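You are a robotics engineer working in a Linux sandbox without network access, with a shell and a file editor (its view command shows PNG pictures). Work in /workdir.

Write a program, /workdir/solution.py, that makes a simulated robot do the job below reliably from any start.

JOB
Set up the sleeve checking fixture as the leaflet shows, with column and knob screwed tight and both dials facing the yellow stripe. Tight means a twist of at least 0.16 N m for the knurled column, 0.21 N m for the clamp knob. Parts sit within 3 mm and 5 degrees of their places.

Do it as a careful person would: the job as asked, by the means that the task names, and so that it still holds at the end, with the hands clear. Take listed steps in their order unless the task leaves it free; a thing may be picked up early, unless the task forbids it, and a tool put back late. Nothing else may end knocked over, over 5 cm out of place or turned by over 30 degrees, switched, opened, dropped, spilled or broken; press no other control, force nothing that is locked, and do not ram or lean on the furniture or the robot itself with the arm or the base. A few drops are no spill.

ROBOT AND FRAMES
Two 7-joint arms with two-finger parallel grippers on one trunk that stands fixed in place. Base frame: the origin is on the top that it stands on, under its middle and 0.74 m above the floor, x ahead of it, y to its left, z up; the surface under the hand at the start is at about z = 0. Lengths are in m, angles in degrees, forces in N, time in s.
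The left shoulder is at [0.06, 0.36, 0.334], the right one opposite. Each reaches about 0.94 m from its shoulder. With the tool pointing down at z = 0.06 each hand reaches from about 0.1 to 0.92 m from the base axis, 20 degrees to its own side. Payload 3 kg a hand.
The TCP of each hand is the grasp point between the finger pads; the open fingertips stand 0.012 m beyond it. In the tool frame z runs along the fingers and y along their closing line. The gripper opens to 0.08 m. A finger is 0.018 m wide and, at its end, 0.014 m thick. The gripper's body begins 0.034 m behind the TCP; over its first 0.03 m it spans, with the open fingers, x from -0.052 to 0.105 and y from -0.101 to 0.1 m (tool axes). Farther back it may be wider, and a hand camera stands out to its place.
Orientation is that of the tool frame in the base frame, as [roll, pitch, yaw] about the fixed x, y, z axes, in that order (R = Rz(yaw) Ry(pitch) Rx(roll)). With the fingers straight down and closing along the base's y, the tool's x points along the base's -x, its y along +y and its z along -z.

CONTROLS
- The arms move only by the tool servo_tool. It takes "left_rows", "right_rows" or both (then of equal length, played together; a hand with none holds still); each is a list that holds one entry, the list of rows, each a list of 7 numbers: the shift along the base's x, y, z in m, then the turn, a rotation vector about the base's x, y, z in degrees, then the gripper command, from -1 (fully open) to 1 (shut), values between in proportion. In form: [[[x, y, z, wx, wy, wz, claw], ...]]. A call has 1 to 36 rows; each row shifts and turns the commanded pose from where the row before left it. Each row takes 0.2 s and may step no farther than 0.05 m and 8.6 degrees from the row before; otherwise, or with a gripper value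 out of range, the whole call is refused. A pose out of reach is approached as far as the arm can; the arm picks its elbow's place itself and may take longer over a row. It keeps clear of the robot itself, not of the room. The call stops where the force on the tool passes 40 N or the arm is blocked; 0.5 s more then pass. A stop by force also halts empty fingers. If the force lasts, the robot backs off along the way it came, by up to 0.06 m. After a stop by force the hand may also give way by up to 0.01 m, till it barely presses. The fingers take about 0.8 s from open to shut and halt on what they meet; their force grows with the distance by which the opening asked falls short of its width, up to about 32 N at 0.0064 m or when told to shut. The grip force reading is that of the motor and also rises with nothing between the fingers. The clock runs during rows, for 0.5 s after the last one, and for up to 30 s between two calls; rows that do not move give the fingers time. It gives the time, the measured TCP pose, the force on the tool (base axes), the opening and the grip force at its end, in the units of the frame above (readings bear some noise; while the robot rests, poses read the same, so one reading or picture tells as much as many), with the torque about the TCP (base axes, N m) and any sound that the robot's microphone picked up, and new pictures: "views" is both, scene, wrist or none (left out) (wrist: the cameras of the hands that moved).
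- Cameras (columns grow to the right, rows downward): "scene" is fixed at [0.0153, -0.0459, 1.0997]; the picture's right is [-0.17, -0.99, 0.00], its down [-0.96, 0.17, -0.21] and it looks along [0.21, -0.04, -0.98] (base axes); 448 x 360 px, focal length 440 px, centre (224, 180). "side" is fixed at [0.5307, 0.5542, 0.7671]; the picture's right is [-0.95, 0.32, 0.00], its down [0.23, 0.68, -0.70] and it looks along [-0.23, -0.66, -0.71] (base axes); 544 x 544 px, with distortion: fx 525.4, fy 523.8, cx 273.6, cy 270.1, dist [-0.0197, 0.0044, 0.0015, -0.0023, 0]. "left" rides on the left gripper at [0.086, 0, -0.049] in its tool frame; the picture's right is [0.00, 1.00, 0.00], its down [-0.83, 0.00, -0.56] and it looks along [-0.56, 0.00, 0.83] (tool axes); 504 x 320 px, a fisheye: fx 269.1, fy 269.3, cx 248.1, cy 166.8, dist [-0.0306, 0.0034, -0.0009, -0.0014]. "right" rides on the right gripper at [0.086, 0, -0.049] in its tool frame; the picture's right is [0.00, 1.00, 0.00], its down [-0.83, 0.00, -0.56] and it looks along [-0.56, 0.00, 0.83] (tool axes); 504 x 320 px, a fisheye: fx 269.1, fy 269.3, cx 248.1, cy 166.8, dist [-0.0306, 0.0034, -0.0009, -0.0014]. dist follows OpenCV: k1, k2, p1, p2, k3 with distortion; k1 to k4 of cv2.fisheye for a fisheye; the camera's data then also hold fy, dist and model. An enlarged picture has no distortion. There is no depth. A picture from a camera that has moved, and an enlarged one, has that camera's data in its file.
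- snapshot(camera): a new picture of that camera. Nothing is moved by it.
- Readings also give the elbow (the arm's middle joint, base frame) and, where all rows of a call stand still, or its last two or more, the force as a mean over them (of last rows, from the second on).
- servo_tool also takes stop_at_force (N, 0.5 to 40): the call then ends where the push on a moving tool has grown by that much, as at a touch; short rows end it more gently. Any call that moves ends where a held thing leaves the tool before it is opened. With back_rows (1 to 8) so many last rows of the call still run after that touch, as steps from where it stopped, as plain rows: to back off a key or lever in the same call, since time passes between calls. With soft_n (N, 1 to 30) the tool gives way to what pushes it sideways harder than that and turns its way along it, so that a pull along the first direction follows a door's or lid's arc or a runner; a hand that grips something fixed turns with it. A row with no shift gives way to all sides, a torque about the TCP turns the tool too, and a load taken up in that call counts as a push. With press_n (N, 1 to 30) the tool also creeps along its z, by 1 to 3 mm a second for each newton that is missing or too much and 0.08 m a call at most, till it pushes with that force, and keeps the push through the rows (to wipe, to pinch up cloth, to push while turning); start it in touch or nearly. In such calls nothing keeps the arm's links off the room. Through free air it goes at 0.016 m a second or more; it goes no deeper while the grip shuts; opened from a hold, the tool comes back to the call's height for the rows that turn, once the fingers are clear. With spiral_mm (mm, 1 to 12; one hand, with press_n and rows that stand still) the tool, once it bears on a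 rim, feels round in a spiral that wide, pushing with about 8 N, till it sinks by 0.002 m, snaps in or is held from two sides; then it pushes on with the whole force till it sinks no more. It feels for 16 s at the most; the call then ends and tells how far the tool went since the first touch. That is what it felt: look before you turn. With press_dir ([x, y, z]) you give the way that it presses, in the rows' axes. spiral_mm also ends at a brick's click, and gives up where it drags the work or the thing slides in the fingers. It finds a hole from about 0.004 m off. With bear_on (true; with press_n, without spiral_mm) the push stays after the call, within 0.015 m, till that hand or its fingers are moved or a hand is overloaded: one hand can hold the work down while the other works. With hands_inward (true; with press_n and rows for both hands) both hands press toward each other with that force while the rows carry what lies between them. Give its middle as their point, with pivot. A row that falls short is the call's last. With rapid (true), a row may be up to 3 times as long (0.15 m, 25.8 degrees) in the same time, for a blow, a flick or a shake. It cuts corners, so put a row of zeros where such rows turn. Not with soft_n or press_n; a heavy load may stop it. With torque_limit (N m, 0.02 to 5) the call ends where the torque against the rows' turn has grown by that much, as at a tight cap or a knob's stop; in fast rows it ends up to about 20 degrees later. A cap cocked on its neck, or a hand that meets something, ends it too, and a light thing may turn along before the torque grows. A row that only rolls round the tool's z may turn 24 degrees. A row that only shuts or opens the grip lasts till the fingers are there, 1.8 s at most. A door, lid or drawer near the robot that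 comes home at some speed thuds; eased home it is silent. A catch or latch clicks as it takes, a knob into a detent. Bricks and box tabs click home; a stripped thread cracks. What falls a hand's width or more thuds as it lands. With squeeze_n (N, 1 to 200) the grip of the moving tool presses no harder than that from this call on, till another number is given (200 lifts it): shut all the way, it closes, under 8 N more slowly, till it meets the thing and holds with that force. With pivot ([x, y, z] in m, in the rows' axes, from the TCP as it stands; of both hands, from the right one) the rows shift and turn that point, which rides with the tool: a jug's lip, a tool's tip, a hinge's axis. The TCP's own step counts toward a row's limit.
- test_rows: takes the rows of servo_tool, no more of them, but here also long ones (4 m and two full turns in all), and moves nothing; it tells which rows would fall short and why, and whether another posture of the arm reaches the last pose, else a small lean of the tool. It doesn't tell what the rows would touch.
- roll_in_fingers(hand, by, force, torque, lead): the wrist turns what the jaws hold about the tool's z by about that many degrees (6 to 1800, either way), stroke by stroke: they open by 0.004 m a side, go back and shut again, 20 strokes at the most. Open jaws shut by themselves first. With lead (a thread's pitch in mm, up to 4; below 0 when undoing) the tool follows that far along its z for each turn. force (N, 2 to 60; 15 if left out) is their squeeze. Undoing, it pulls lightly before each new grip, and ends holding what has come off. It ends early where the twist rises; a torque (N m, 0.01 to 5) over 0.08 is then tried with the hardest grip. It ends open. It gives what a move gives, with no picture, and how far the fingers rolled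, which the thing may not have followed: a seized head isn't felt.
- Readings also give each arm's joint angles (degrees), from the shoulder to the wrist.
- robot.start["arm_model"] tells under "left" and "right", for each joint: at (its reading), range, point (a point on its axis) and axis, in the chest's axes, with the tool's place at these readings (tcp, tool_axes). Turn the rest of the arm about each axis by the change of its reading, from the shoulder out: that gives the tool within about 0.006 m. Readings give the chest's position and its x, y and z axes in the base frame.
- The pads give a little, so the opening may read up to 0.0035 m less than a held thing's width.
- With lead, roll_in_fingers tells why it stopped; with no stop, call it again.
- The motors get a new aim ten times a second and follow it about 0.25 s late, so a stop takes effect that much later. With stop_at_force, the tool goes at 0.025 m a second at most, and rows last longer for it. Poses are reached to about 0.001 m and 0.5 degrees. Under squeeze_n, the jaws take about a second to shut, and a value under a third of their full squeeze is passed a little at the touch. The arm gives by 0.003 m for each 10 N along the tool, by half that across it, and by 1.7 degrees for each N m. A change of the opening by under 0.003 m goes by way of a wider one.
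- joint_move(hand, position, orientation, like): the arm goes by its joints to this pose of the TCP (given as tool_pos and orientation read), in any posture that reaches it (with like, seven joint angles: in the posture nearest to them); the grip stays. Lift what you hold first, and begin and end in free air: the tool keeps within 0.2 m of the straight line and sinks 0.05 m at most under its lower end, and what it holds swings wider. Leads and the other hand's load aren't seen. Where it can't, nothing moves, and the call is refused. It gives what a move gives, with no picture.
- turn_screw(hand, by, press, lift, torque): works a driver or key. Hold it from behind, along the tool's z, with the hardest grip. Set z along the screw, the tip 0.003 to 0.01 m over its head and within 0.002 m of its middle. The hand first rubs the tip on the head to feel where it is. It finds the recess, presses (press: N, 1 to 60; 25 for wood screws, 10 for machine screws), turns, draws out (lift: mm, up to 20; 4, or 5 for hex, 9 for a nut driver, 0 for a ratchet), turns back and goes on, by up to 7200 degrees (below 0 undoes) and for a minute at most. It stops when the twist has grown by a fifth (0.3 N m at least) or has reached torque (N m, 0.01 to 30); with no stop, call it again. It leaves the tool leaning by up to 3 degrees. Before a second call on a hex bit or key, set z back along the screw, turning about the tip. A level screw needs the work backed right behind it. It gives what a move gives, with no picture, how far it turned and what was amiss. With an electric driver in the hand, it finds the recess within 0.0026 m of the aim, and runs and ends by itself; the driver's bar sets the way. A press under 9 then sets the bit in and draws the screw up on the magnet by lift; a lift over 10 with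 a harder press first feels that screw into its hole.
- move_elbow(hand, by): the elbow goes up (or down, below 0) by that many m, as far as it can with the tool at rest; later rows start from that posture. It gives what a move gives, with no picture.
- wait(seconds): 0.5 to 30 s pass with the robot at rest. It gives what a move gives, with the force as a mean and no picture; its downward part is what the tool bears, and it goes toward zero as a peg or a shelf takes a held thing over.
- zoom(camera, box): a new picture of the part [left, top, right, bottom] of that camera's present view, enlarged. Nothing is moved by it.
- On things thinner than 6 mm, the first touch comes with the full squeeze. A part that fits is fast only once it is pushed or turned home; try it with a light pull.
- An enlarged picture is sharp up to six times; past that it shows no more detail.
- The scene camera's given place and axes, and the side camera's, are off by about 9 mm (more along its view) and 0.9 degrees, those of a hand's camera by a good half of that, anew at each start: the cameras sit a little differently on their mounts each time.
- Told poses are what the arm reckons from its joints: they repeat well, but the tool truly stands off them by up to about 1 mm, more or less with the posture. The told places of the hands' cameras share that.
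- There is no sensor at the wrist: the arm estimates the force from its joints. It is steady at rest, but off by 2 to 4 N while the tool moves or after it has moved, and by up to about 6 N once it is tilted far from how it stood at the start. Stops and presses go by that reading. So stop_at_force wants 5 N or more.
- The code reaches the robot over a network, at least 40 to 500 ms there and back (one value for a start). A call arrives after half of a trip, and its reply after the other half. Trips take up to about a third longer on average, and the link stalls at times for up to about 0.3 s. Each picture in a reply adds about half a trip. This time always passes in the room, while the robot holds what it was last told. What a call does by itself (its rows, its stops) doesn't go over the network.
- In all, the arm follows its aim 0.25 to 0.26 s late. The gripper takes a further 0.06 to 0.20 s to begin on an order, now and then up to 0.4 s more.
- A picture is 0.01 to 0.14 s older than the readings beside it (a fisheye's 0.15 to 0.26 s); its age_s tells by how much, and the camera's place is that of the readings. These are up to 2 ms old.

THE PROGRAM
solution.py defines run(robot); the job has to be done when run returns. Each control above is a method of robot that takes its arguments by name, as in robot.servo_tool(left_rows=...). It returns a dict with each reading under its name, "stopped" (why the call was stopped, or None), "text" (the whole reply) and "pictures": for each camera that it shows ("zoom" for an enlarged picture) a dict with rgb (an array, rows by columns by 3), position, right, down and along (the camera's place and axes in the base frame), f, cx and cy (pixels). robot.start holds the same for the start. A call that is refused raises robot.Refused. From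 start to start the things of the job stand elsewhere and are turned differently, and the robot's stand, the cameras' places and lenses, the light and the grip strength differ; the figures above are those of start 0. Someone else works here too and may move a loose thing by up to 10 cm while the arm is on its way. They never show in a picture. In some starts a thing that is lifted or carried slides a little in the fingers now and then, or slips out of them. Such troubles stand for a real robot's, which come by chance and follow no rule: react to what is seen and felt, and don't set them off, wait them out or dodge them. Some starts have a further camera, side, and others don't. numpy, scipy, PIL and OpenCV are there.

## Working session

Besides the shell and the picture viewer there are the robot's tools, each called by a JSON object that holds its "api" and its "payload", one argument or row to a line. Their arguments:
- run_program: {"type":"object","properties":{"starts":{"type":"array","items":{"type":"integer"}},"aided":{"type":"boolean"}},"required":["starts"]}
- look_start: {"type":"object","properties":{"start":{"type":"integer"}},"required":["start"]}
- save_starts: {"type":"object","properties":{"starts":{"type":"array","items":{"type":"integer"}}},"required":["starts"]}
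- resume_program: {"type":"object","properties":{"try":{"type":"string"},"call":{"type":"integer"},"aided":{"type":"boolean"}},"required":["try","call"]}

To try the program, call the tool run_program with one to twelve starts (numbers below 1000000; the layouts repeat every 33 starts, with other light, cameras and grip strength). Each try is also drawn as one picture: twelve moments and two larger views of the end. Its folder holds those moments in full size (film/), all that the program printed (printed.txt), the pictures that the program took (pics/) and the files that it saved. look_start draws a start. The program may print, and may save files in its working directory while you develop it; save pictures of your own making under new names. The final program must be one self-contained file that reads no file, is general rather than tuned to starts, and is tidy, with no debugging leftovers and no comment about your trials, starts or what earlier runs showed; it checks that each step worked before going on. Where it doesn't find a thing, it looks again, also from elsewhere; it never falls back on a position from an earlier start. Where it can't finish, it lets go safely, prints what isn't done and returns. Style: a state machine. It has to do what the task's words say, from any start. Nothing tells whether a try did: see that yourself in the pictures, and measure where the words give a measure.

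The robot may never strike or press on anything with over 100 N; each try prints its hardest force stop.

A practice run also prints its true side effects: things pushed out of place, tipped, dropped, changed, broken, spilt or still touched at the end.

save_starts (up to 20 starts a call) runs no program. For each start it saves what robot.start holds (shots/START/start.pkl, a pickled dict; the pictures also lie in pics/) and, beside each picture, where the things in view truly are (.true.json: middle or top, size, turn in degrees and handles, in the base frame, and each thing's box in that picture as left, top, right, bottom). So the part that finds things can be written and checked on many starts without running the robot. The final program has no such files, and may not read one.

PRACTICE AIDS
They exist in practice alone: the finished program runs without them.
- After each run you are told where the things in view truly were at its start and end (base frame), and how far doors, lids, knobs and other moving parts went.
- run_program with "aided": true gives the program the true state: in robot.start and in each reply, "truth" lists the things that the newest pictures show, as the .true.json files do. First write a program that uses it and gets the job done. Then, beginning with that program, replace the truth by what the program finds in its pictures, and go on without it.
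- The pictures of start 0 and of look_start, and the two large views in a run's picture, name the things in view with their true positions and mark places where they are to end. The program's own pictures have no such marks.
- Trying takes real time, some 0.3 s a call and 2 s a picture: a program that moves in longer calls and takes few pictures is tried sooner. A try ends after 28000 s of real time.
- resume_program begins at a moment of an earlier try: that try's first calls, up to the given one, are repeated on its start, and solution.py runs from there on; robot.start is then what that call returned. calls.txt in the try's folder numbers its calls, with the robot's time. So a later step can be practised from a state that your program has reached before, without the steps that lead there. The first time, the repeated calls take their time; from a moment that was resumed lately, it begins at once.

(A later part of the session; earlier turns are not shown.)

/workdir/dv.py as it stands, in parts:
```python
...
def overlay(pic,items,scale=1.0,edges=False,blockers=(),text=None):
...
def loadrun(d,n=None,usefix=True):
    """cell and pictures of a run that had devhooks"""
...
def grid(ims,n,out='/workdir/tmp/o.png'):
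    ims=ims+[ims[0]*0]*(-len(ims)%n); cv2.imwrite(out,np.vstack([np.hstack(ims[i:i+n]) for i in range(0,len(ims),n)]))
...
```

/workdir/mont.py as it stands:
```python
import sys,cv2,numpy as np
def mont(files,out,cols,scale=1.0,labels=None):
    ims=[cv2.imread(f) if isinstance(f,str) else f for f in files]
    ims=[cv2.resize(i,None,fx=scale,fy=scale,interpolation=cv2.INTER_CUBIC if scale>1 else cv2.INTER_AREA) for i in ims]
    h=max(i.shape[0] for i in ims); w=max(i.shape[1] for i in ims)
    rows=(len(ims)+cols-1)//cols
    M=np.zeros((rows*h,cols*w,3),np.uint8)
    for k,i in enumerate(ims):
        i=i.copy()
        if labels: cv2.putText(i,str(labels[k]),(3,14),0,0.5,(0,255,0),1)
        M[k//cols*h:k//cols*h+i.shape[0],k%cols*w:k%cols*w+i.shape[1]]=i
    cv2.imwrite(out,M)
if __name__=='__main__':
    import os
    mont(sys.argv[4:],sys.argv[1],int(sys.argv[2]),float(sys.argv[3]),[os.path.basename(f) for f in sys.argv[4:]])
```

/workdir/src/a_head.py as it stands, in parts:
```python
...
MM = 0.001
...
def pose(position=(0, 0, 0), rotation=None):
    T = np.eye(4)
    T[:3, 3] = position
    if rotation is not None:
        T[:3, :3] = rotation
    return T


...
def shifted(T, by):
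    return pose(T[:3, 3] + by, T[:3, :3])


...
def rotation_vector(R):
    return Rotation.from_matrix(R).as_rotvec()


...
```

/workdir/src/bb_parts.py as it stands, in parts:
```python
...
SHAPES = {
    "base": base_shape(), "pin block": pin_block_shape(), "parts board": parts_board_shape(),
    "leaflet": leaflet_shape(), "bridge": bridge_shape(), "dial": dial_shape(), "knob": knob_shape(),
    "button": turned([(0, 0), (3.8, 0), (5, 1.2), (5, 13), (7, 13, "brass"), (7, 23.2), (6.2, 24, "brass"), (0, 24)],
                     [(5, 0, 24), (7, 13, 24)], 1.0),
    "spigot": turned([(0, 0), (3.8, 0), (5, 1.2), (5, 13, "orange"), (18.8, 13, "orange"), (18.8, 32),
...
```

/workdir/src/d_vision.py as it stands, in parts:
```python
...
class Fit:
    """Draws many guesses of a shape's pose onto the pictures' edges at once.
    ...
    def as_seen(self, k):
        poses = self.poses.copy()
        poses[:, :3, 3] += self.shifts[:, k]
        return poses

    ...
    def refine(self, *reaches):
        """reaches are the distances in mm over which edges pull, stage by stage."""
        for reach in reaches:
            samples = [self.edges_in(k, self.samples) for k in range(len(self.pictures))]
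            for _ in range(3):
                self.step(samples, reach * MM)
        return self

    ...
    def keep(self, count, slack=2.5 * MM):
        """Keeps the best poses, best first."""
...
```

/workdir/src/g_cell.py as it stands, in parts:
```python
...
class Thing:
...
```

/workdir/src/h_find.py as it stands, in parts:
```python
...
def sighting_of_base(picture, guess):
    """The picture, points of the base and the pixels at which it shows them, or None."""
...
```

```bash
cd /workdir; grep calibrated runs/040_start*/log.txt | cut -c1-60; grep calibrated runs/040_start136/log.txt; cat dv.py | head -150; ls runs/040_start136/pics | head -40 | tr '\n' ' '
```

```text
runs/040_start132/log.txt:calibrated 0.38 [4.2, 0.1, -1.6, 4
runs/040_start136/log.txt:calibrated 5.64 [-0.0, -5.3, 6.1, 
runs/040_start138/log.txt:calibrated 0.55 [1.6, -0.5, -3.1, 
runs/040_start139/log.txt:calibrated 0.55 [-4.8, -4.1, 3.3, 
runs/040_start144/log.txt:calibrated 1.44 [-0.2, 9.3, -5.2, 
runs/040_start148/log.txt:calibrated 0.29 [7.4, 0.0, -0.9, 5
runs/040_start151/log.txt:calibrated 0.51 [3.9, -3.2, -5.9, 
runs/040_start153/log.txt:calibrated 1.52 [-1.6, 2.6, 5.7, -
runs/040_start157/log.txt:calibrated 0.25 [2.9, 3.8, 1.6, 1.
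runs/040_start159/log.txt:calibrated 1.42 [1.7, -0.0, 2.4, 7
runs/040_start161/log.txt:calibrated 0.36 [1.6, -0.6, 3.2, 2
runs/040_start164/log.txt:calibrated 0.5 [3.9, 0.1, 3.6, 0.8
calibrated 5.64 [-0.0, -5.3, 6.1, -1.1, 2.4, -1.0, 0.8, -1.2, 1.7, 4.8, -1.3, 1.5, -7.4, -9.6, 19.1, -0.8, 1.2, 0.4] [[1.9, -2.6, 0.6], [2.6, 7.9, -2.9], [-2.6, 0.2, -1.5], [-0.3, -4.8, 2.0], [0.6, -0.2, -0.1], [1.2, 2.0, 0.3], [-2.4, -2.5, -1.3], [-4.4, 6.4, -0.3]]
# offline helpers
import glob,json,os,sys,pickle,time
exec(''.join(open(f).read() for f in sorted(glob.glob('/workdir/src/*.py'))))
from mont import mont
log=print
def TRUTH(t): return ''
def CLOCK(j): return ''
def loadpic(f,cal=None,blockers=()):
    c=json.load(open(f[:-3]+'json')); c['rgb']=cv2.imread(f)[...,::-1].copy()
    if cal is None: cal=Calibration()
    if isinstance(cal,np.ndarray): cal=Calibration(cal)
    return Picture(c,cal,blockers)
def overlay(pic,items,scale=1.0,edges=False,blockers=(),text=None):
    im=cv2.resize(pic.rgb[...,::-1].copy(),None,fx=scale,fy=scale,interpolation=cv2.INTER_CUBIC)
    if edges:
        for u,cl in zip(pic.edges,pic.claimed[1:]):
            x,y=np.rint((u+0.5)*scale-0.5).astype(int)
            if 0<=x<im.shape[1] and 0<=y<im.shape[0]: im[y,x]=(0,0,255) if cl else (255,255,0)
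    for shape,T in items:
        f=Fit(shape,[T],[pic],blockers); p,d,w=f.edges_in(0,5000); W,away,_,_=f.match(0,p,d); u=pic.project(W)[0][0]
        for ui,wi,ri in zip(u,w[0],away[0]):
            x,y=np.rint((ui+0.5)*scale-0.5).astype(int)
            if wi>0: cv2.rectangle(im,(x,y),(x+(scale>1.4),y+(scale>1.4)),(0,255,0) if ri<0.3*MM+f.pixel_size(0)[0,0] else (255,0,255),-1)
    if text: cv2.putText(im,text,(3,32),0,0.5,(0,255,255),1)
    return im
PAL=np.array([(60,110,160),(200,200,200),(40,40,40),(0,220,220),(0,120,255),(0,0,200),(255,60,0),(0,200,0),(255,0,255)],np.uint8)
class Stub:
    def __init__(s,k): s.start=pickle.load(open(f'/workdir/shots/{k%33}/start.pkl','rb'))
def loadrun(d,n=None,usefix=True):
    """cell and pictures of a run that had devhooks"""
    k=int(d.split('start')[1]); c=Cell(Stub(k)); L=pickle.load(open(d+'/piclog.pkl','rb')); fs=sorted(glob.glob(d+'/pics/*zoom.png'),key=lambda f:int(os.path.basename(f).split('_')[0])); pics=[]
    H={h.name:h for h in c.hands}
    for i,(f,l) in enumerate(zip(fs,L)):
        if usefix: H[l['hand']].calibration.mount_fix=l['fix']; H[l['hand']].calibration.offset=l.get('offset',np.zeros(3))
        if n is not None and (i>=n if isinstance(n,int) else i not in n): continue
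        c.hands[0].readings.update(l['readings']); p=loadpic(f,H[l['hand']].calibration,[s for h in c.hands for s in h.solids()]); p.hand=l['hand']; p.n=i; p.target=l['target']; p.tool=H[l['hand']].tool; pics.append(p)
    for h in c.hands:
        own=[loadpic0(f) for f,l in zip(fs[:21],L) if l['hand']==h.name]
        if own: h.calibration.learn_wood(own)
    return c,pics
class loadpic0:
    def __init__(s,f): s.rgb=cv2.imread(f)[...,::-1]
NAMES={'rest button':'button','centring spigot':'spigot','guide pillar':'pillar','master sleeve':'sleeve','gauge bridge':'bridge','thick washer':'washer','stem bush':'bush','dial gauge':'dial','knurled column':'column','clamp knob':'knob','fixture leaflet':'leaflet','gauge parts board':'parts board','pin block':'pin block'}
def truth(k):
    S={}
    for f in glob.glob(f'/workdir/shots/{k%33}/pics/*.true.json'):
        for t in json.load(open(f))['things']: S[(t['name'],tuple(t['centre']))]=dict(t,kind=NAMES[t['name']])
    return list(S.values())

def tilt(t): return angle(t.pose[:3,2],Z)
def report(c,k):
    tr=truth(k); bad=0
    for t in tr:
        if t['kind'] not in COUNTS: continue
        m=[(distance(x.middle,t['centre']),x) for x in c.of_kind(t['kind'])]
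        d,x=min(m,key=lambda v:v[0]) if m else (9,None)
        if d>0.004 or abs(tilt(x)-t['tilt'])>6 and abs(180-tilt(x)-t['tilt'])>6 or (tilt(x)>150 and t['kind'] not in('bridge','washer')): print('   ',t['kind'],t['centre'],t['tilt'],'MISSING' if d>0.03 else f'err {((x.middle-t["centre"])*1e3).round(1)} tilt {tilt(x):.0f}')
    for x in c.things:
        if x.kind in COUNTS and not any(t['kind']==x.kind and distance(x.middle,t['centre'])<0.03 for t in tr): print('    FALSE',x.kind,x.middle.round(3),round(x.score,2))

def state(d,n=-1):
    """job with the things as believed at picture n of a run"""
    k=int(d.split('start')[1]); L=pickle.load(open(d+'/piclog.pkl','rb')); l=L[n]; j=Job(Stub(k)); c=j.cell; c.outline=l['outline']
    c.things=[Thing(a,b.copy(),0.7,fitted=f) for a,b,f,h in l['things']]; j.base=c.of_kind('base')[0]; c.seats=seats_on(j.base)
    for h in c.hands: h.readings[h.name+'_joint angles']=np.degrees(c.parking[h])
    return j,c

def show(d,ns,kind,T,out='/workdir/tmp/o.png',scale=1.0,refine=True,cols=True):
    c,pics=loadrun(d,ns); j,cc=state(d,ns[0]); bl=[s for t in cc.things if distance(t.middle,apply(T,SHAPES[kind].middle))>0.012 for s in t.solids()]
    for p in pics: cc.explain(p)
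    f=Fit(SHAPES[kind],shaken(T,SHAPES[kind]),pics,bl,samples=300)
    if refine: f.refine(2,1,.5)
    f.keep(1); print(kind,'edge',f.edge_scores(),'colour',f.colour_scores().round(2),f.middles(f.poses)[0].round(4),'tilt',round(angle(f.poses[0][:3,2],Z)))
    ims=[overlay(p,[(SHAPES[kind],f.as_seen(k)[0])],scale,edges=not cols,blockers=bl) for k,p in enumerate(pics)]
    rows=[np.hstack(ims)]+([np.hstack([cv2.resize(PAL[p.colours],None,fx=scale,fy=scale,interpolation=0) for p in pics])] if cols else [])
    cv2.imwrite(out,np.vstack(rows)); return f,pics

def surveyed(d):
    k=int(d.split('start')[1]); things,outline=pickle.load(open(d+'/things.pkl','rb')); j=Job(Stub(k)); c=j.cell; c.outline=outline
    c.things=[Thing(a,b,0.7) for a,b in things]; j.base=c.of_kind('base')[0]; c.seats=seats_on(j.base)
    for h in c.hands: h.readings[h.name+'_joint angles']=np.degrees(c.parking[h])
    return j,c

def calibrated(d,ns):
    """pictures with the final calibration, and the surveyed cell"""
    cc,pics=loadrun(d,ns); L=pickle.load(open(d+'/piclog.pkl','rb'))
    for h in cc.hands:
        l=[l for l in L if l['hand']==h.name][-1]; h.calibration.mount_fix=l['fix']; h.calibration.offset=l['offset']
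    j,c=surveyed(d)
    for p in pics: c.explain(p)
    return c,pics
def crop(p,P,r,size=250,items=(),edges=False,colours=False,blockers=()):
    im=cv2.resize(PAL[p.colours],None,fx=2,fy=2,interpolation=0) if colours else overlay(p,items,2.0,edges=edges,blockers=blockers)
    u=p.project(np.array(P))[0]*2; s=p.f*2/distance(p.eye,P)*r; h=size/2
    im=cv2.warpAffine(im,np.array([[h/s,0,h-u[0]*h/s],[0,h/s,h-u[1]*h/s]]),(size,size),flags=cv2.INTER_CUBIC); cv2.putText(im,str(p.n),(3,15),0,0.5,(0,255,255),1); return im
def grid(ims,n,out='/workdir/tmp/o.png'):
    ims=ims+[ims[0]*0]*(-len(ims)%n); cv2.imwrite(out,np.vstack([np.hstack(ims[i:i+n]) for i in range(0,len(ims),n)]))
def seeing(pics,P): return [p for p in pics if p.inside(p.project(np.array(P))[0],10)]

def topview(c,P,r=0.16,size=330,extra=(),text=''):
    t=np.linspace(r,-r,size); G=np.stack(np.meshgrid(P[0]+t,P[1]+t,indexing='ij'),-1); im=np.zeros((size,size,3),np.uint8)+np.uint8([60,110,160]); H=np.zeros((size,size))
    def px(W): return np.column_stack([(r-(W[:,1]-P[1]))/(2*r)*size,(r-(W[:,0]-P[0]))/(2*r)*size]).astype(np.int32)
    items=[(s,(200,200,200)) for s in c.fixed[1:]]+[(s,{'base':(60,60,60),'leaflet':(200,230,230),'pin block':(170,170,170),'parts board':(150,150,150)}.get(x.kind,(0,160,0) if x.fitted else (0,220,255))) for x in c.things for s in x.solids()]
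    for s,col in sorted(items,key=lambda v:v[0].skin(1)[:,2].max()):
        W=s.skin(max(s.half.max()/6,0.003)); W=W[W[:,2]>-0.002]
        if len(W)>2: h=cv2.convexHull(px(W)); cv2.fillPoly(im,[h],col); cv2.polylines(im,[h],True,(0,0,0))
    for s in extra: cv2.polylines(im,[cv2.convexHull(px(s.skin(0.01)))],True,(255,0,255))
    cv2.circle(im,(size//2,size//2),3,(0,0,255),-1); cv2.putText(im,text,(3,15),0,0.5,(255,0,0),2); return im
def built(j,c,upto):
    """fills the seats before the first one of this kind with the nearest parts"""
    for s in c.seats:
        if s.kind==upto: break
        m=[t for t in c.loose_parts() if t.kind==s.kind]
        t=m[0] if m else Thing(s.kind,s.pose)
        if not m: c.things.append(t)
        t.pose=s.pose; t.fitted=True; s.filled_by=t
def why(c,t):
    src=taking_site(c,t); room=[f for f in GRIPS[t.kind] if src.has_room(f).any()]
    reach=[(f,h) for f in room for h in c.hands if np.isfinite(src.reach(h,f,c.obstacles(h,but=[t]))).any()]
    ok=sorted({(round(f[0].width*1e3),f[0].tilt,h.name[0]) for f,h in reach if any(np.isfinite(src.best_way(g,src.reach(h,f,None))[0]) for g in f)})
    return f"room {sorted({(round(f[0].width*1e3),f[0].tilt) for f in room})} reach {len(reach)} ok {ok}"
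000_left.json 000_left.png 000_right.json 000_right.png 000_scene.json 000_scene.png 000_side.json 000_side.png 010_zoom.json 010_zoom.png 014_zoom.json 014_zoom.png 017_zoom.json 017_zoom.png 021_zoom.json 021_zoom.png 024_zoom.json 024_zoom.png 028_zoom.json 028_zoom.png 032_zoom.json 032_zoom.png 035_zoom.json 035_zoom.png 039_zoom.json 039_zoom.png 042_zoom.json 042_zoom.png 046_zoom.json 046_zoom.png 050_zoom.json 050_zoom.png 056_zoom.json 056_zoom.png 059_zoom.json 059_zoom.png 063_zoom.json 063_zoom.png 066_zoom.json 066_zoom.png 
```

```bash
cd /workdir; cat src/d_vision.py
```

```text
# ---------------------------------------------------------------- pictures

DIRECTIONS = 8
VIEW_ERROR = 1.0 * MM
WOOD, PALE, DARK, BRASS, ORANGE, RED, BLUE, GREEN, GLARE = range(9)
COLOURS = {"light": [PALE, WOOD], "dark": [DARK], "grey": [PALE, DARK], "shiny": [PALE, DARK, WOOD], "brass": [BRASS],
           "orange": [ORANGE], "red": [RED], "blue": [BLUE], "green": [GREEN]}


def camera_pose(data):
    return pose(data["position"], axes(data["along"], data["right"]))


def tints(rgb):
    """Red over green, green over blue, and brightness, as logarithms."""
    r, g, b = cv2.split(np.log(cv2.GaussianBlur(rgb.astype(np.float32), (0, 0), 1.2) + 8))
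    return cv2.merge([r - g, g - b, (r + g + b) / 3])


@dataclass
class Calibration:
    """How a camera truly sits on its mount, how far its arm stands off its readings, and how wood looks to it."""
    mount_fix: np.ndarray = field(default_factory=lambda: np.eye(4))
    offset: np.ndarray = field(default_factory=lambda: np.zeros(3))
    wood: np.ndarray = field(default_factory=lambda: np.array([0.28, 0.35, 4.7]))

    def learn_wood(self, pictures):
        samples = np.vstack([tints(picture.rgb)[::8, ::8].reshape(-1, 3) for picture in pictures])
        for window in (0.16, 0.1, 0.07):
            like_wood = samples[(np.abs(samples - self.wood)[:, :2] < window).all(axis=1)]
            if len(like_wood) > 500:
                self.wood = np.median(like_wood, axis=0)


class Picture:
    """An enlarged picture of a hand camera. Its blockers are the parts of the robot at that moment."""

    def __init__(self, data, calibration, blockers=()):
        self.rgb = np.asarray(data["rgb"])
        self.f, self.centre = data["f"], np.array([data["cx"], data["cy"]]) - 0.5
        self.size = np.array(self.rgb.shape[1::-1])
        self.told, self.calibration = camera_pose(data), calibration
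        self.blockers = [solid for solid in blockers if solid.gap(self.told[:3, 3]) > 20 * MM]
        self.correction, self.doubt = np.zeros(3), VIEW_ERROR
        self.find_edges()

    @property
    def camera(self):
        return shifted(self.told @ self.calibration.mount_fix, self.calibration.offset + self.correction)

    @property
    def eye(self):
        return self.camera[:3, 3]

    @cached_property
    def colours(self):
        """The colour class of each pixel, judged against the wood."""
        u, v, light = cv2.split(tints(self.rgb) - self.calibration.wood.astype(np.float32))
        rules = [((u < -0.5) & (v < -0.55), BLUE), ((u > 0.28) & (v < 0.2), RED), ((u < -0.33) & (v > -0.17), GREEN),
                 ((v > 0.16) & (u - 0.2 * v > 0.11), ORANGE), (v - np.maximum(u, -0.1) > 0.15, BRASS),
                 (self.rgb.max(axis=2) > 250, GLARE), ((u + v > -0.24) & (light > -0.8), WOOD), (light < -0.25, DARK)]
        return np.select(*zip(*rules), PALE).astype(np.uint8)

    def project(self, points):
        """Pixels and depths of points."""
        camera = self.camera
        p = (points - camera[:3, 3]) @ camera[:3, :3]
        depth = np.maximum(p[..., 2], 1e-3)
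        return self.f * p[..., :2] / depth[..., None] + self.centre, depth

    def inside(self, pixels, border=3):
        column, row = pixels[..., 0], pixels[..., 1]
        return (column >= border) & (row >= border) & (column < self.size[0] - border) & (row < self.size[1] - border)

    def index(self, pixels):
        at = np.clip(np.rint(pixels), 0, self.size - 1).astype(int)
        return at[..., 1], at[..., 0]

    def on_level(self, pixels, height):
        """Where the rays through these pixels meet a level plane."""
        flat = (np.asarray(pixels, float) - self.centre) / self.f
        rays = np.concatenate([flat, np.ones_like(flat[..., :1])], axis=-1) @ self.camera[:3, :3].T
        return self.eye + rays * ((height - self.eye[2]) / np.minimum(rays[..., 2:], -0.05))

    def shows(self, points, blockers=()):
        """Which points lie in the picture with nothing in front of them."""
        shown = self.inside(self.project(points)[0])
        if shown.any():
            near = points[shown]
            centre = near.mean(axis=0)
            radius = np.linalg.norm(near - centre, axis=1).max()
            hidden = np.zeros(len(near), bool)
            for solid in in_the_way([*self.blockers, *blockers], centre, radius, self.eye):
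                hidden |= solid.conceals(near, self.eye)
            shown[shown] = ~hidden
        return shown

    def find_edges(self):
        """Finds thin edges and tables, for each pixel and direction, the nearest of them."""
        r, g, b = cv2.split(cv2.GaussianBlur(self.rgb.astype(np.float32), (0, 0), 1.1))
        channels = cv2.merge([(r + g + b) / 3, 1.3 * (r - g), g - b])
        light = cv2.GaussianBlur(channels[..., 0], (0, 0), 7) + 25
        dx, dy = (cv2.Sobel(channels, cv2.CV_32F, i, 1 - i, scale=1 / 8) for i in (1, 0))
        xx, yy, xy = (dx * dx).sum(axis=2), (dy * dy).sum(axis=2), (dx * dy).sum(axis=2)
        across = 0.5 * np.arctan2(2 * xy, xx - yy)
        strength = np.sqrt((xx + yy + np.hypot(xx - yy, 2 * xy)) / 2) / light
        cols, rows = np.meshgrid(*(np.arange(n, dtype=np.float32) for n in self.size))
        c, s = np.cos(across), np.sin(across)
        before, after = (cv2.remap(strength, cols + k * c, rows + k * s, cv2.INTER_LINEAR) for k in (-1, 1))
        ridge = (strength >= before) & (strength > after) & (strength > max(0.009, 3.2 * np.median(strength)))
        _, labels, stats, _ = cv2.connectedComponentsWithStats(ridge.astype(np.uint8))
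        ridge &= stats[labels, cv2.CC_STAT_AREA] >= 5
        offset = 0.5 * (before - after)[ridge] / (before + after - 2 * strength)[ridge]
        self.edge_normals = np.column_stack([c[ridge], s[ridge]])
        self.edges = np.column_stack([cols[ridge], rows[ridge]]) + offset[:, None] * self.edge_normals
        self.edge_table = np.vstack([[-1e4, -1e4], self.edges])
        self.claimed = np.zeros(len(self.edge_table), bool)
        self.nearest = np.zeros((DIRECTIONS, *ridge.shape), np.uint16)
        for k in range(DIRECTIONS):
            alike = ridge & (np.cos(2 * (across - k * np.pi / DIRECTIONS)) > 0.68)
            if alike.any():
                _, labels = cv2.distanceTransformWithLabels((~alike).astype(np.uint8), cv2.DIST_L2, 3,
                                                            labelType=cv2.DIST_LABEL_PIXEL)
                self.nearest[k] = np.r_[0, np.flatnonzero(alike[ridge]) + 1][labels]

    def claim(self, shape, T):
        """Marks the edges that this thing accounts for, so that they aren't taken for a loose part."""
        if self.inside(self.project(apply(T, shape.points))[0]).sum() < 20:
            return
        fit = Fit(shape, [T], [self], spread=FIXED, samples=400).refine(2, 1)
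        points, directions, weight = (values[0] for values in fit.edges_in(0, len(shape.points)))
        lines = np.zeros(self.rgb.shape[:2], np.uint8)
        ends = points[weight > 0, None] + 1.7 * MM * directions[weight > 0, None] * [[-1], [1]]
        pixels, depth = self.project(apply(fit.as_seen(0)[0], ends))
        if len(pixels):
            cv2.polylines(lines, np.rint(pixels).astype(np.int32), False, 1, int(2 + MM * self.f / depth.mean()))
            self.claimed[1:] |= lines[self.index(self.edges)] > 0

    def match(self, points, directions, loose):
        """For model edges, in m: how far the nearest like edge is, its offset across, and that offset's direction."""
        R = self.camera[:3, :3]
        pixels, depth = self.project(points)
        flat = (pixels - self.centre) / self.f
        d = directions @ R
        normal = unit((d[..., :2] - flat * d[..., 2:])[..., ::-1] * [-1, 1])
        k = np.rint(np.arctan2(normal[..., 1], normal[..., 0]) * DIRECTIONS / np.pi).astype(int) % DIRECTIONS
        nearest = self.nearest[(k, *self.index(pixels))]
        miss = self.edge_table[nearest * ~(loose & self.claimed[nearest])] - pixels
        across = dot(miss, normal)
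        away = np.maximum(np.abs(across), np.sqrt(dot(miss, miss)) - 0.7)
        slope = np.concatenate([normal, -dot(normal, flat)[..., None]], axis=-1)
        return away * depth / self.f, across * depth / self.f, slope @ R.T


def in_the_way(solids, centre, radius, eye):
    """The solids that may come between the eye and a ball."""
    if not solids:
        return []
    line = np.linspace(centre, eye, 16)
    reach = np.linspace(radius, 0, 16) + distance(centre, eye) / 30
    middles = np.array([solid.pose[:3, 3] for solid in solids])
    sizes = np.linalg.norm([solid.half for solid in solids], axis=1)
    close = (np.linalg.norm(middles[:, None] - line, axis=2) < reach + sizes[:, None]).any(axis=1)
    return [solid for solid, near in zip(solids, close) if near and (solid.gap(line) < reach).any()]


# ---------------------------------------------------------------- fitting shapes to pictures

EDGE_ERROR = 0.14 * MM
FREE = (20, 20, 8, 30, 30, 30)
LEVEL = (20, 20, 0.02, 0.01, 0.01, 30)
FIXED = (0.02, 0.02, 0.02, 0.01, 0.01, 0.01)
FAINT_FIT, GOOD_FIT, FAIR_FIT, CLEAR_FIT = 0.3, 0.4, 0.48, 0.6


class Fit:
    """Draws many guesses of a shape's pose onto the pictures' edges at once.

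    spread tells how far the truth may lie from a guess, in mm and degrees along and about the axes
    of frame. Each picture may be off as a whole by a little; that shift is fitted too.
    """

    colour_credit = 0.2

    def __init__(self, shape, guesses, pictures, blockers=(), spread=FREE, frame=np.eye(3), samples=120):
        self.shape, self.pictures, self.blockers, self.samples = shape, list(pictures), list(blockers), samples
        self.guesses = np.array(guesses)
        self.poses = self.guesses.copy()
        self.shifts = np.zeros((len(self.poses), len(self.pictures), 3))
        spread = np.r_[np.multiply(spread[:3], MM), np.radians(spread[3:])]
        both = np.kron(np.eye(2), frame)
        self.trust = both @ np.diag(spread ** -2.0) @ both.T

    def middles(self, poses):
        return poses[:, :3, :3] @ self.shape.middle + poses[:, :3, 3]

    def as_seen(self, k):
        poses = self.poses.copy()
        poses[:, :3, 3] += self.shifts[:, k]
        return poses

    def local_eye(self, k):
        return np.einsum("hji,hj->hi", self.poses[:, :3, :3], self.pictures[k].eye - self.poses[:, :3, 3])

    def edges_in(self, k, count):
        """Edge samples that picture k should show of each pose, and their weights; all of them would sum to 1."""
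        shape, eye = self.shape, self.local_eye(k)
        one, other = (eye @ n.T > dot(shape.points, n) for n in (shape.one, shape.other))
        weight = np.where(one != other, 1.0, one * shape.crease)
        chosen = np.argsort(weight == 0, axis=1, kind="stable")[:, :min(count, (weight > 0).sum(axis=1).max() + 1)]
        weight, points = np.take_along_axis(weight, chosen, axis=1), shape.points[chosen]
        weight[shape.hides_own(points, eye[:, None])] = 0
        weight /= weight.sum(axis=1, keepdims=True) + 1e-9
        return points, shape.directions[chosen], weight * self.pictures[k].shows(apply_all(self.as_seen(k), points),
                                                                                 self.blockers)

    def match(self, k, points, directions):
        world = apply_all(self.as_seen(k), points)
        return world, *self.pictures[k].match(world, apply_all(self.poses, directions, False), self.shape.loose)

    def pixel_size(self, k):
        return np.linalg.norm(self.middles(self.poses) - self.pictures[k].eye, axis=1)[:, None] / self.pictures[k].f

    def refine(self, *reaches):
        """reaches are the distances in mm over which edges pull, stage by stage."""
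        for reach in reaches:
            samples = [self.edges_in(k, self.samples) for k in range(len(self.pictures))]
            for _ in range(3):
                self.step(samples, reach * MM)
        return self

    def step(self, samples, reach):
        middles = self.middles(self.poses)
        back = np.hstack([self.middles(self.guesses) - middles,
                          rotation_vector(self.guesses[:, :3, :3] @ self.poses[:, :3, :3].transpose(0, 2, 1))])
        damping = np.diag(np.r_[np.ones(3), np.full(3, self.shape.radius ** 2)]) * 0.3 / reach ** 2
        A, b = np.tile(self.trust + damping, (len(middles), 1, 1)), back @ self.trust
        eliminated = []
        for k, (points, directions, weight) in enumerate(samples):
            world, away, across, slope = self.match(k, points, directions)
            J = np.concatenate([slope, np.cross(world - middles[:, None], slope)], axis=-1)
            weight = weight / (1 + away ** 2 / (reach ** 2 + self.pixel_size(k) ** 2)) ** 2 / EDGE_ERROR ** 2
            H = (J * weight[..., None]).transpose(0, 2, 1) @ J
            g = np.einsum("hnk,hn->hk", J, weight * across)
            firmness = self.pictures[k].doubt ** -2
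            give = np.linalg.inv(H[:, :3, :3] + firmness * np.eye(3))
            own = (give @ (g[:, :3] - firmness * self.shifts[:, k])[..., None])[..., 0]
            A += H - H[:, :, :3] @ give @ H[:, :3]
            b += g - (H[:, :, :3] @ own[..., None])[..., 0]
            eliminated.append((own, give @ H[:, :3]))
        step = np.linalg.solve(A, b[..., None])
        for k, (own, coupling) in enumerate(eliminated):
            self.shifts[:, k] += own - (coupling @ step)[..., 0]
        self.poses[:, :3, :3] = Rotation.from_rotvec(step[:, 3:, 0]).as_matrix() @ self.poses[:, :3, :3]
        self.poses[:, :3, 3] = middles + step[:, :3, 0] - self.poses[:, :3, :3] @ self.shape.middle

    def edge_scores(self, slack=2.5 * MM):
        """For each pose: the share of its visible edges that is found, and how many whole views that rests on."""
        found, seen = np.zeros((2, len(self.poses)))
        for k in range(len(self.pictures)):
            points, directions, weight = self.edges_in(k, 2 * self.samples)
            away = self.match(k, points, directions)[1]
            close = np.exp(-0.5 * away ** 2 / (self.pixel_size(k) ** 2 + (0.2 * MM) ** 2))
            found += (weight * close).sum(axis=1) / (1 + (np.linalg.norm(self.shifts[:, k], axis=1) / slack) ** 4)
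            seen += weight.sum(axis=1)
        return found / (seen + 0.15), seen

    def colour_scores(self):
        """For each pose: the share of its visible faces that has the right colour."""
        right, seen = np.full((2, len(self.poses)), 1e-3)
        for k, picture in enumerate(self.pictures):
            eye = self.local_eye(k)[:, None]
            for colour, (points, normals) in self.shape.patches.items():
                facing = dot(unit(eye - points), normals)
                local = np.broadcast_to(points, (len(eye), *points.shape))
                world = apply_all(self.as_seen(k), local)
                classes = picture.colours[picture.index(picture.project(world)[0])]
                weight = facing * ((facing > 0.3) & ~self.shape.hides_own(local, eye) & (classes != GLARE)
                                   & picture.shows(world, self.blockers))
                right += (weight * np.isin(classes, COLOURS[colour])).sum(axis=1)
                seen += weight.sum(axis=1)
        return right / seen

    def spine_scores(self):
        """For each pose: the share of its visible spine along which some edge runs."""
        found, seen = np.ones((2, len(self.poses)))
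        points = np.tile(self.shape.spine, (len(self.poses), 1, 1))
        for k, picture in enumerate(self.pictures if points.size else ()):
            world, away, _, _ = self.match(k, points, np.broadcast_to(Z, points.shape))
            shown = picture.shows(world, self.blockers) & ~self.shape.hides_own(points, self.local_eye(k)[:, None])
            found += (shown & (away < 2.5 * MM)).sum(axis=1)
            seen += shown.sum(axis=1)
        return found / seen

    def scores(self, slack=2.5 * MM):
        """How well the pictures bear out each pose; one upside down or sunk into the table is less likely."""
        on_its_head = self.poses[:, 2, 2] < -0.7
        lowest = (self.poses[:, 2, :3] @ self.shape.points[:200].T).min(axis=1) + self.poses[:, 2, 3]
        return (self.edge_scores(slack)[0] * np.minimum(1.0, self.colour_credit + self.colour_scores())
                * (0.7 + 0.3 * self.spine_scores()) * (1 - 0.1 * on_its_head)
                * np.interp(lowest, [-25 * MM, -8 * MM], [0.5, 1.0]))

    def keep(self, count, slack=2.5 * MM):
        """Keeps the best poses, best first."""
        self.score = self.scores(slack)
        best = np.argsort(-self.score)[:count]
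        self.guesses, self.poses, self.shifts, self.score = (
            values[best] for values in (self.guesses, self.poses, self.shifts, self.score))
        return self


class CloseFit(Fit):
    """A fit of a thing whose place is already known; seen from close by, gloss may hide much of its colour."""
    colour_credit = 0.55
```

```bash
cd /workdir; export PYTHONPATH=.:$PYTHONPATH OMP_NUM_THREADS=1 OPENBLAS_NUM_THREADS=1; cat > tmp/c1.py <<'E'
from dv import *
d=sys.argv[1]
L=pickle.load(open(d+'/piclog.pkl','rb'))
n0=next(i for i,l in enumerate(L) if l['things'])
c,pics=loadrun(d,n0+14,usefix=False)
base=Thing('base',L[n0]['things'][0][1]); print(n0,base.pose[:3,3].round(4),np.degrees(rotation_vector(base.pose[:3,:3])).round(1))
ims=[]
for p in pics[n0:]:
    s=sighting_of_base(p,base.pose)
    shape=SHAPES['base']
    offsets = np.arange(-12, 13, 6) * MM
    fit = Fit(shape, [shifted(base.pose, [x, y, 0]) for x in offsets for y in offsets], [p], spread=(20, 20, 10, 2, 2, 3))
    fit.refine(4, 2).keep(3); fit.samples = 600; fit.refine(1, 0.4).keep(1)
    T=fit.as_seen(0)[0]
    print(p.n,p.hand,round(fit.score[0],2),((T-base.pose)[:3,3]*1e3).round(1),np.degrees(rotation_vector(T[:3,:3])).round(1))
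    im=overlay(p,[(shape,T)],1.0,text=f'{p.n} {fit.score[0]:.2f}'); ims.append(cv2.resize(im,(400,400)))
grid(ims,5)
E
python3 tmp/c1.py runs/040_start136
```

```text
21 [ 0.3438 -0.1515 -0.    ] [-0.   0.   0.5]
21 right 0.56 [-8.  11.9 -2. ] [0.4 0.4 0.4]
22 right 0.46 [1.7 7.5 5.8] [ 1.  -1.5 -0.1]
23 right 0.53 [ 1.   2.9 -0.5] [0.  0.5 0.6]
24 right 0.56 [-4.5  9.8 -1.2] [-0.2  0.5  0.4]
25 right 0.74 [-3.6 18.3 -2.3] [-0.7  0.   0.6]
26 right 0.47 [-6.3 11.  -3.3] [-0.2 -3.1  0.6]
27 right 0.58 [-6.2  6.7  0.7] [-0.6 -1.3  1. ]
28 left 0.51 [-0.4  4.4  6.3] [ 0.1  0.3 -0.5]
29 left 0.52 [-13.3  11.   -0.3] [-0.3  0.3 -0.4]
30 left 0.8 [-9.1 18.5  6.1] [-0.2  0.3 -0.6]
31 left 0.62 [ 1.1 16.7  2.4] [-0.  -2.6 -0.6]
32 left 0.78 [ 0.3 15.3  4.1] [-0.2  0.2 -0.4]
33 left 0.52 [-14.9   9.9  -0.5] [ 0.5  2.2 -0.7]
34 left 0.81 [-11.5  21.5   6. ] [-0.1 -0.  -0.6]
```

View /workdir/tmp/o.png

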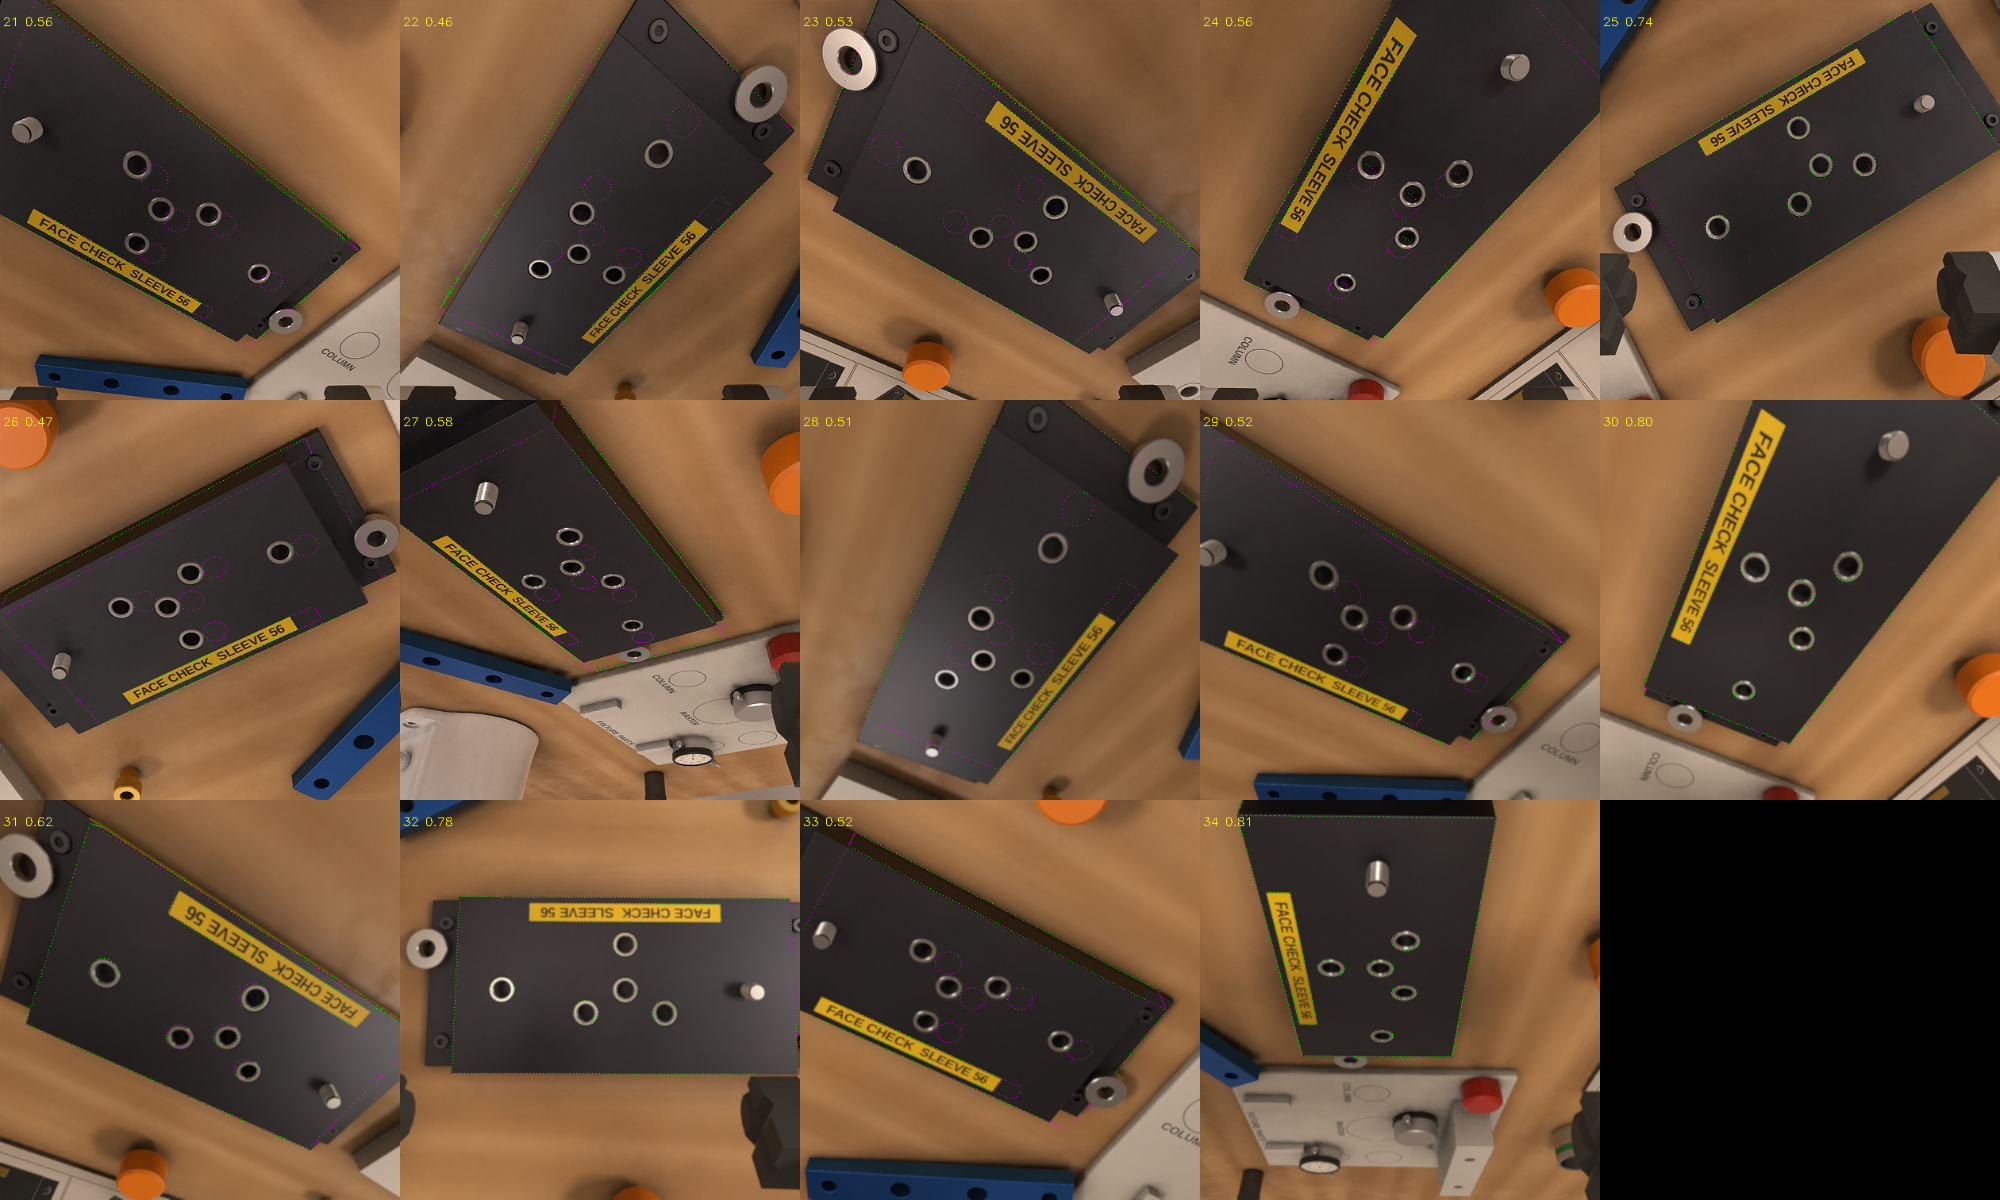

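```bash
cd /workdir; export PYTHONPATH=.:$PYTHONPATH OMP_NUM_THREADS=1 OPENBLAS_NUM_THREADS=1; for k in 144 153 159; do python3 tmp/c1.py runs/040_start$k; done
```

```text
21 [ 0.3477 -0.0745 -0.    ] [-0.  -0.   0.2]
21 right 0.64 [-8.2 -1.  -9.2] [-0.7 -0.3  0.2]
22 right 0.58 [-3.9 -6.1 -9.7] [-0.2 -0.2  0.1]
23 right 0.43 [-12.9  -9.3  -3.9] [1.4 0.9 0.7]
24 right 0.56 [-14.7  -5.8  -8.3] [-0.9  2.4 -0.1]
25 right 0.72 [-18.3  -4.5  -5.2] [ 0.1 -0.2 -0.2]
26 right 0.65 [-4.  -8.7 -7.7] [ 0.2 -1.3 -0.2]
27 right 0.76 [-11.9  -4.9 -10.5] [-0.2  0.   0.1]
28 left 0.55 [-2.4 -8.2 -4.1] [ 0.8 -2.1 -0.3]
29 left 0.75 [-3.7 -2.4 -7.9] [-0.  -0.4  0.5]
30 left 0.57 [-10.   -2.3  -6. ] [-2.   0.8  0.5]
31 left 0.72 [-10.4  -8.2  -8.9] [-0.2  0.3  0.3]
32 left 0.77 [-15.6  -9.9  -4.5] [0.1 0.6 0.2]
33 left 0.71 [ -3.3   0.1 -10. ] [ 0.3 -0.   0.4]
34 left 0.47 [-7.4  7.2 -9.2] [ 0.6 -0.1  0.1]
21 [0.3429 0.0718 0.    ] [0.  0.  0.2]
21 right 0.48 [ -7.2  -2.3 -11.2] [-0.4 -0.3 -0.5]
22 right 0.43 [ 2.5  7.2 -9.9] [-0.1 -1.2 -0.6]
23 right 0.41 [  4.9  -2.9 -14.5] [ 2.8  0.4 -0.8]
24 right 0.39 [ -4.7 -10.1  -9.4] [-1.7  0.5 -0.9]
25 right 0.54 [-14.5  -5.8 -15.9] [-0.4  0.4 -0.6]
26 right 0.51 [10.7 -4.1 -5. ] [ 1.  -2.5 -1.3]
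27 right 0.37 [-8.9 11.6 -3.7] [ 2.2  0.6 -1.6]
28 left 0.66 [-2.1 -7.3  1.6] [-0.3  0.8  0.5]
29 left 0.71 [1.9 1.5 1.8] [-0.4  0.3  0.7]
30 left 0.82 [-6.1  5.6  3.3] [0.  0.5 0.5]
31 left 0.77 [-9.7 -3.6  3. ] [-0.2  0.5  0.4]
32 left 0.8 [-8.1  1.   6.2] [0.3 0.6 0.3]
33 left 0.8 [3.  2.4 3.2] [-0.1  0.1  0.6]
34 left 0.81 [-4.1 -7.4  1. ] [-0.1  0.2  0.4]
21 [0.3397 0.0188 0.    ] [0.  0.  0.3]
21 right 0.58 [-0.1 -4.3 -1.7] [0.3 0.4 0.2]
22 right 0.57 [-0.8  6.  -0.9] [ 1.3 -1.1 -0.3]
23 right 0.61 [ 3.2  6.4 -5.6] [ 2.4 -0.6  0.3]
24 right 0.77 [ 4.2 -2.5 -7.7] [-0.6  0.5  0.2]
25 right 0.72 [-0.7  1.5 -9.5] [-0.2  0.1  0.5]
26 right 0.72 [-2.1  5.7 -8.7] [ 0.5 -0.2  0.3]
27 right 0.79 [-4.6 -5.9 -6.7] [0.1 0.6 0.2]
28 left 0.75 [1.  3.4 1.6] [0.4 0.6 0.5]
29 left 0.72 [0.2 3.4 2.4] [-0.3  0.5  0.5]
30 left 0.8 [-0.1  1.4  2.2] [-0.4  0.3  0.4]
31 left 0.73 [1.  1.4 3.1] [0.4 0.7 0.4]
32 left 0.78 [3.  3.  1.8] [ 0.6 -0.1  0.3]
33 left 0.78 [-0.   0.5  3.3] [-0.5  0.3  0.4]
34 left 0.79 [0.4 2.8 2.7] [0.6 0.1 0.3]
```

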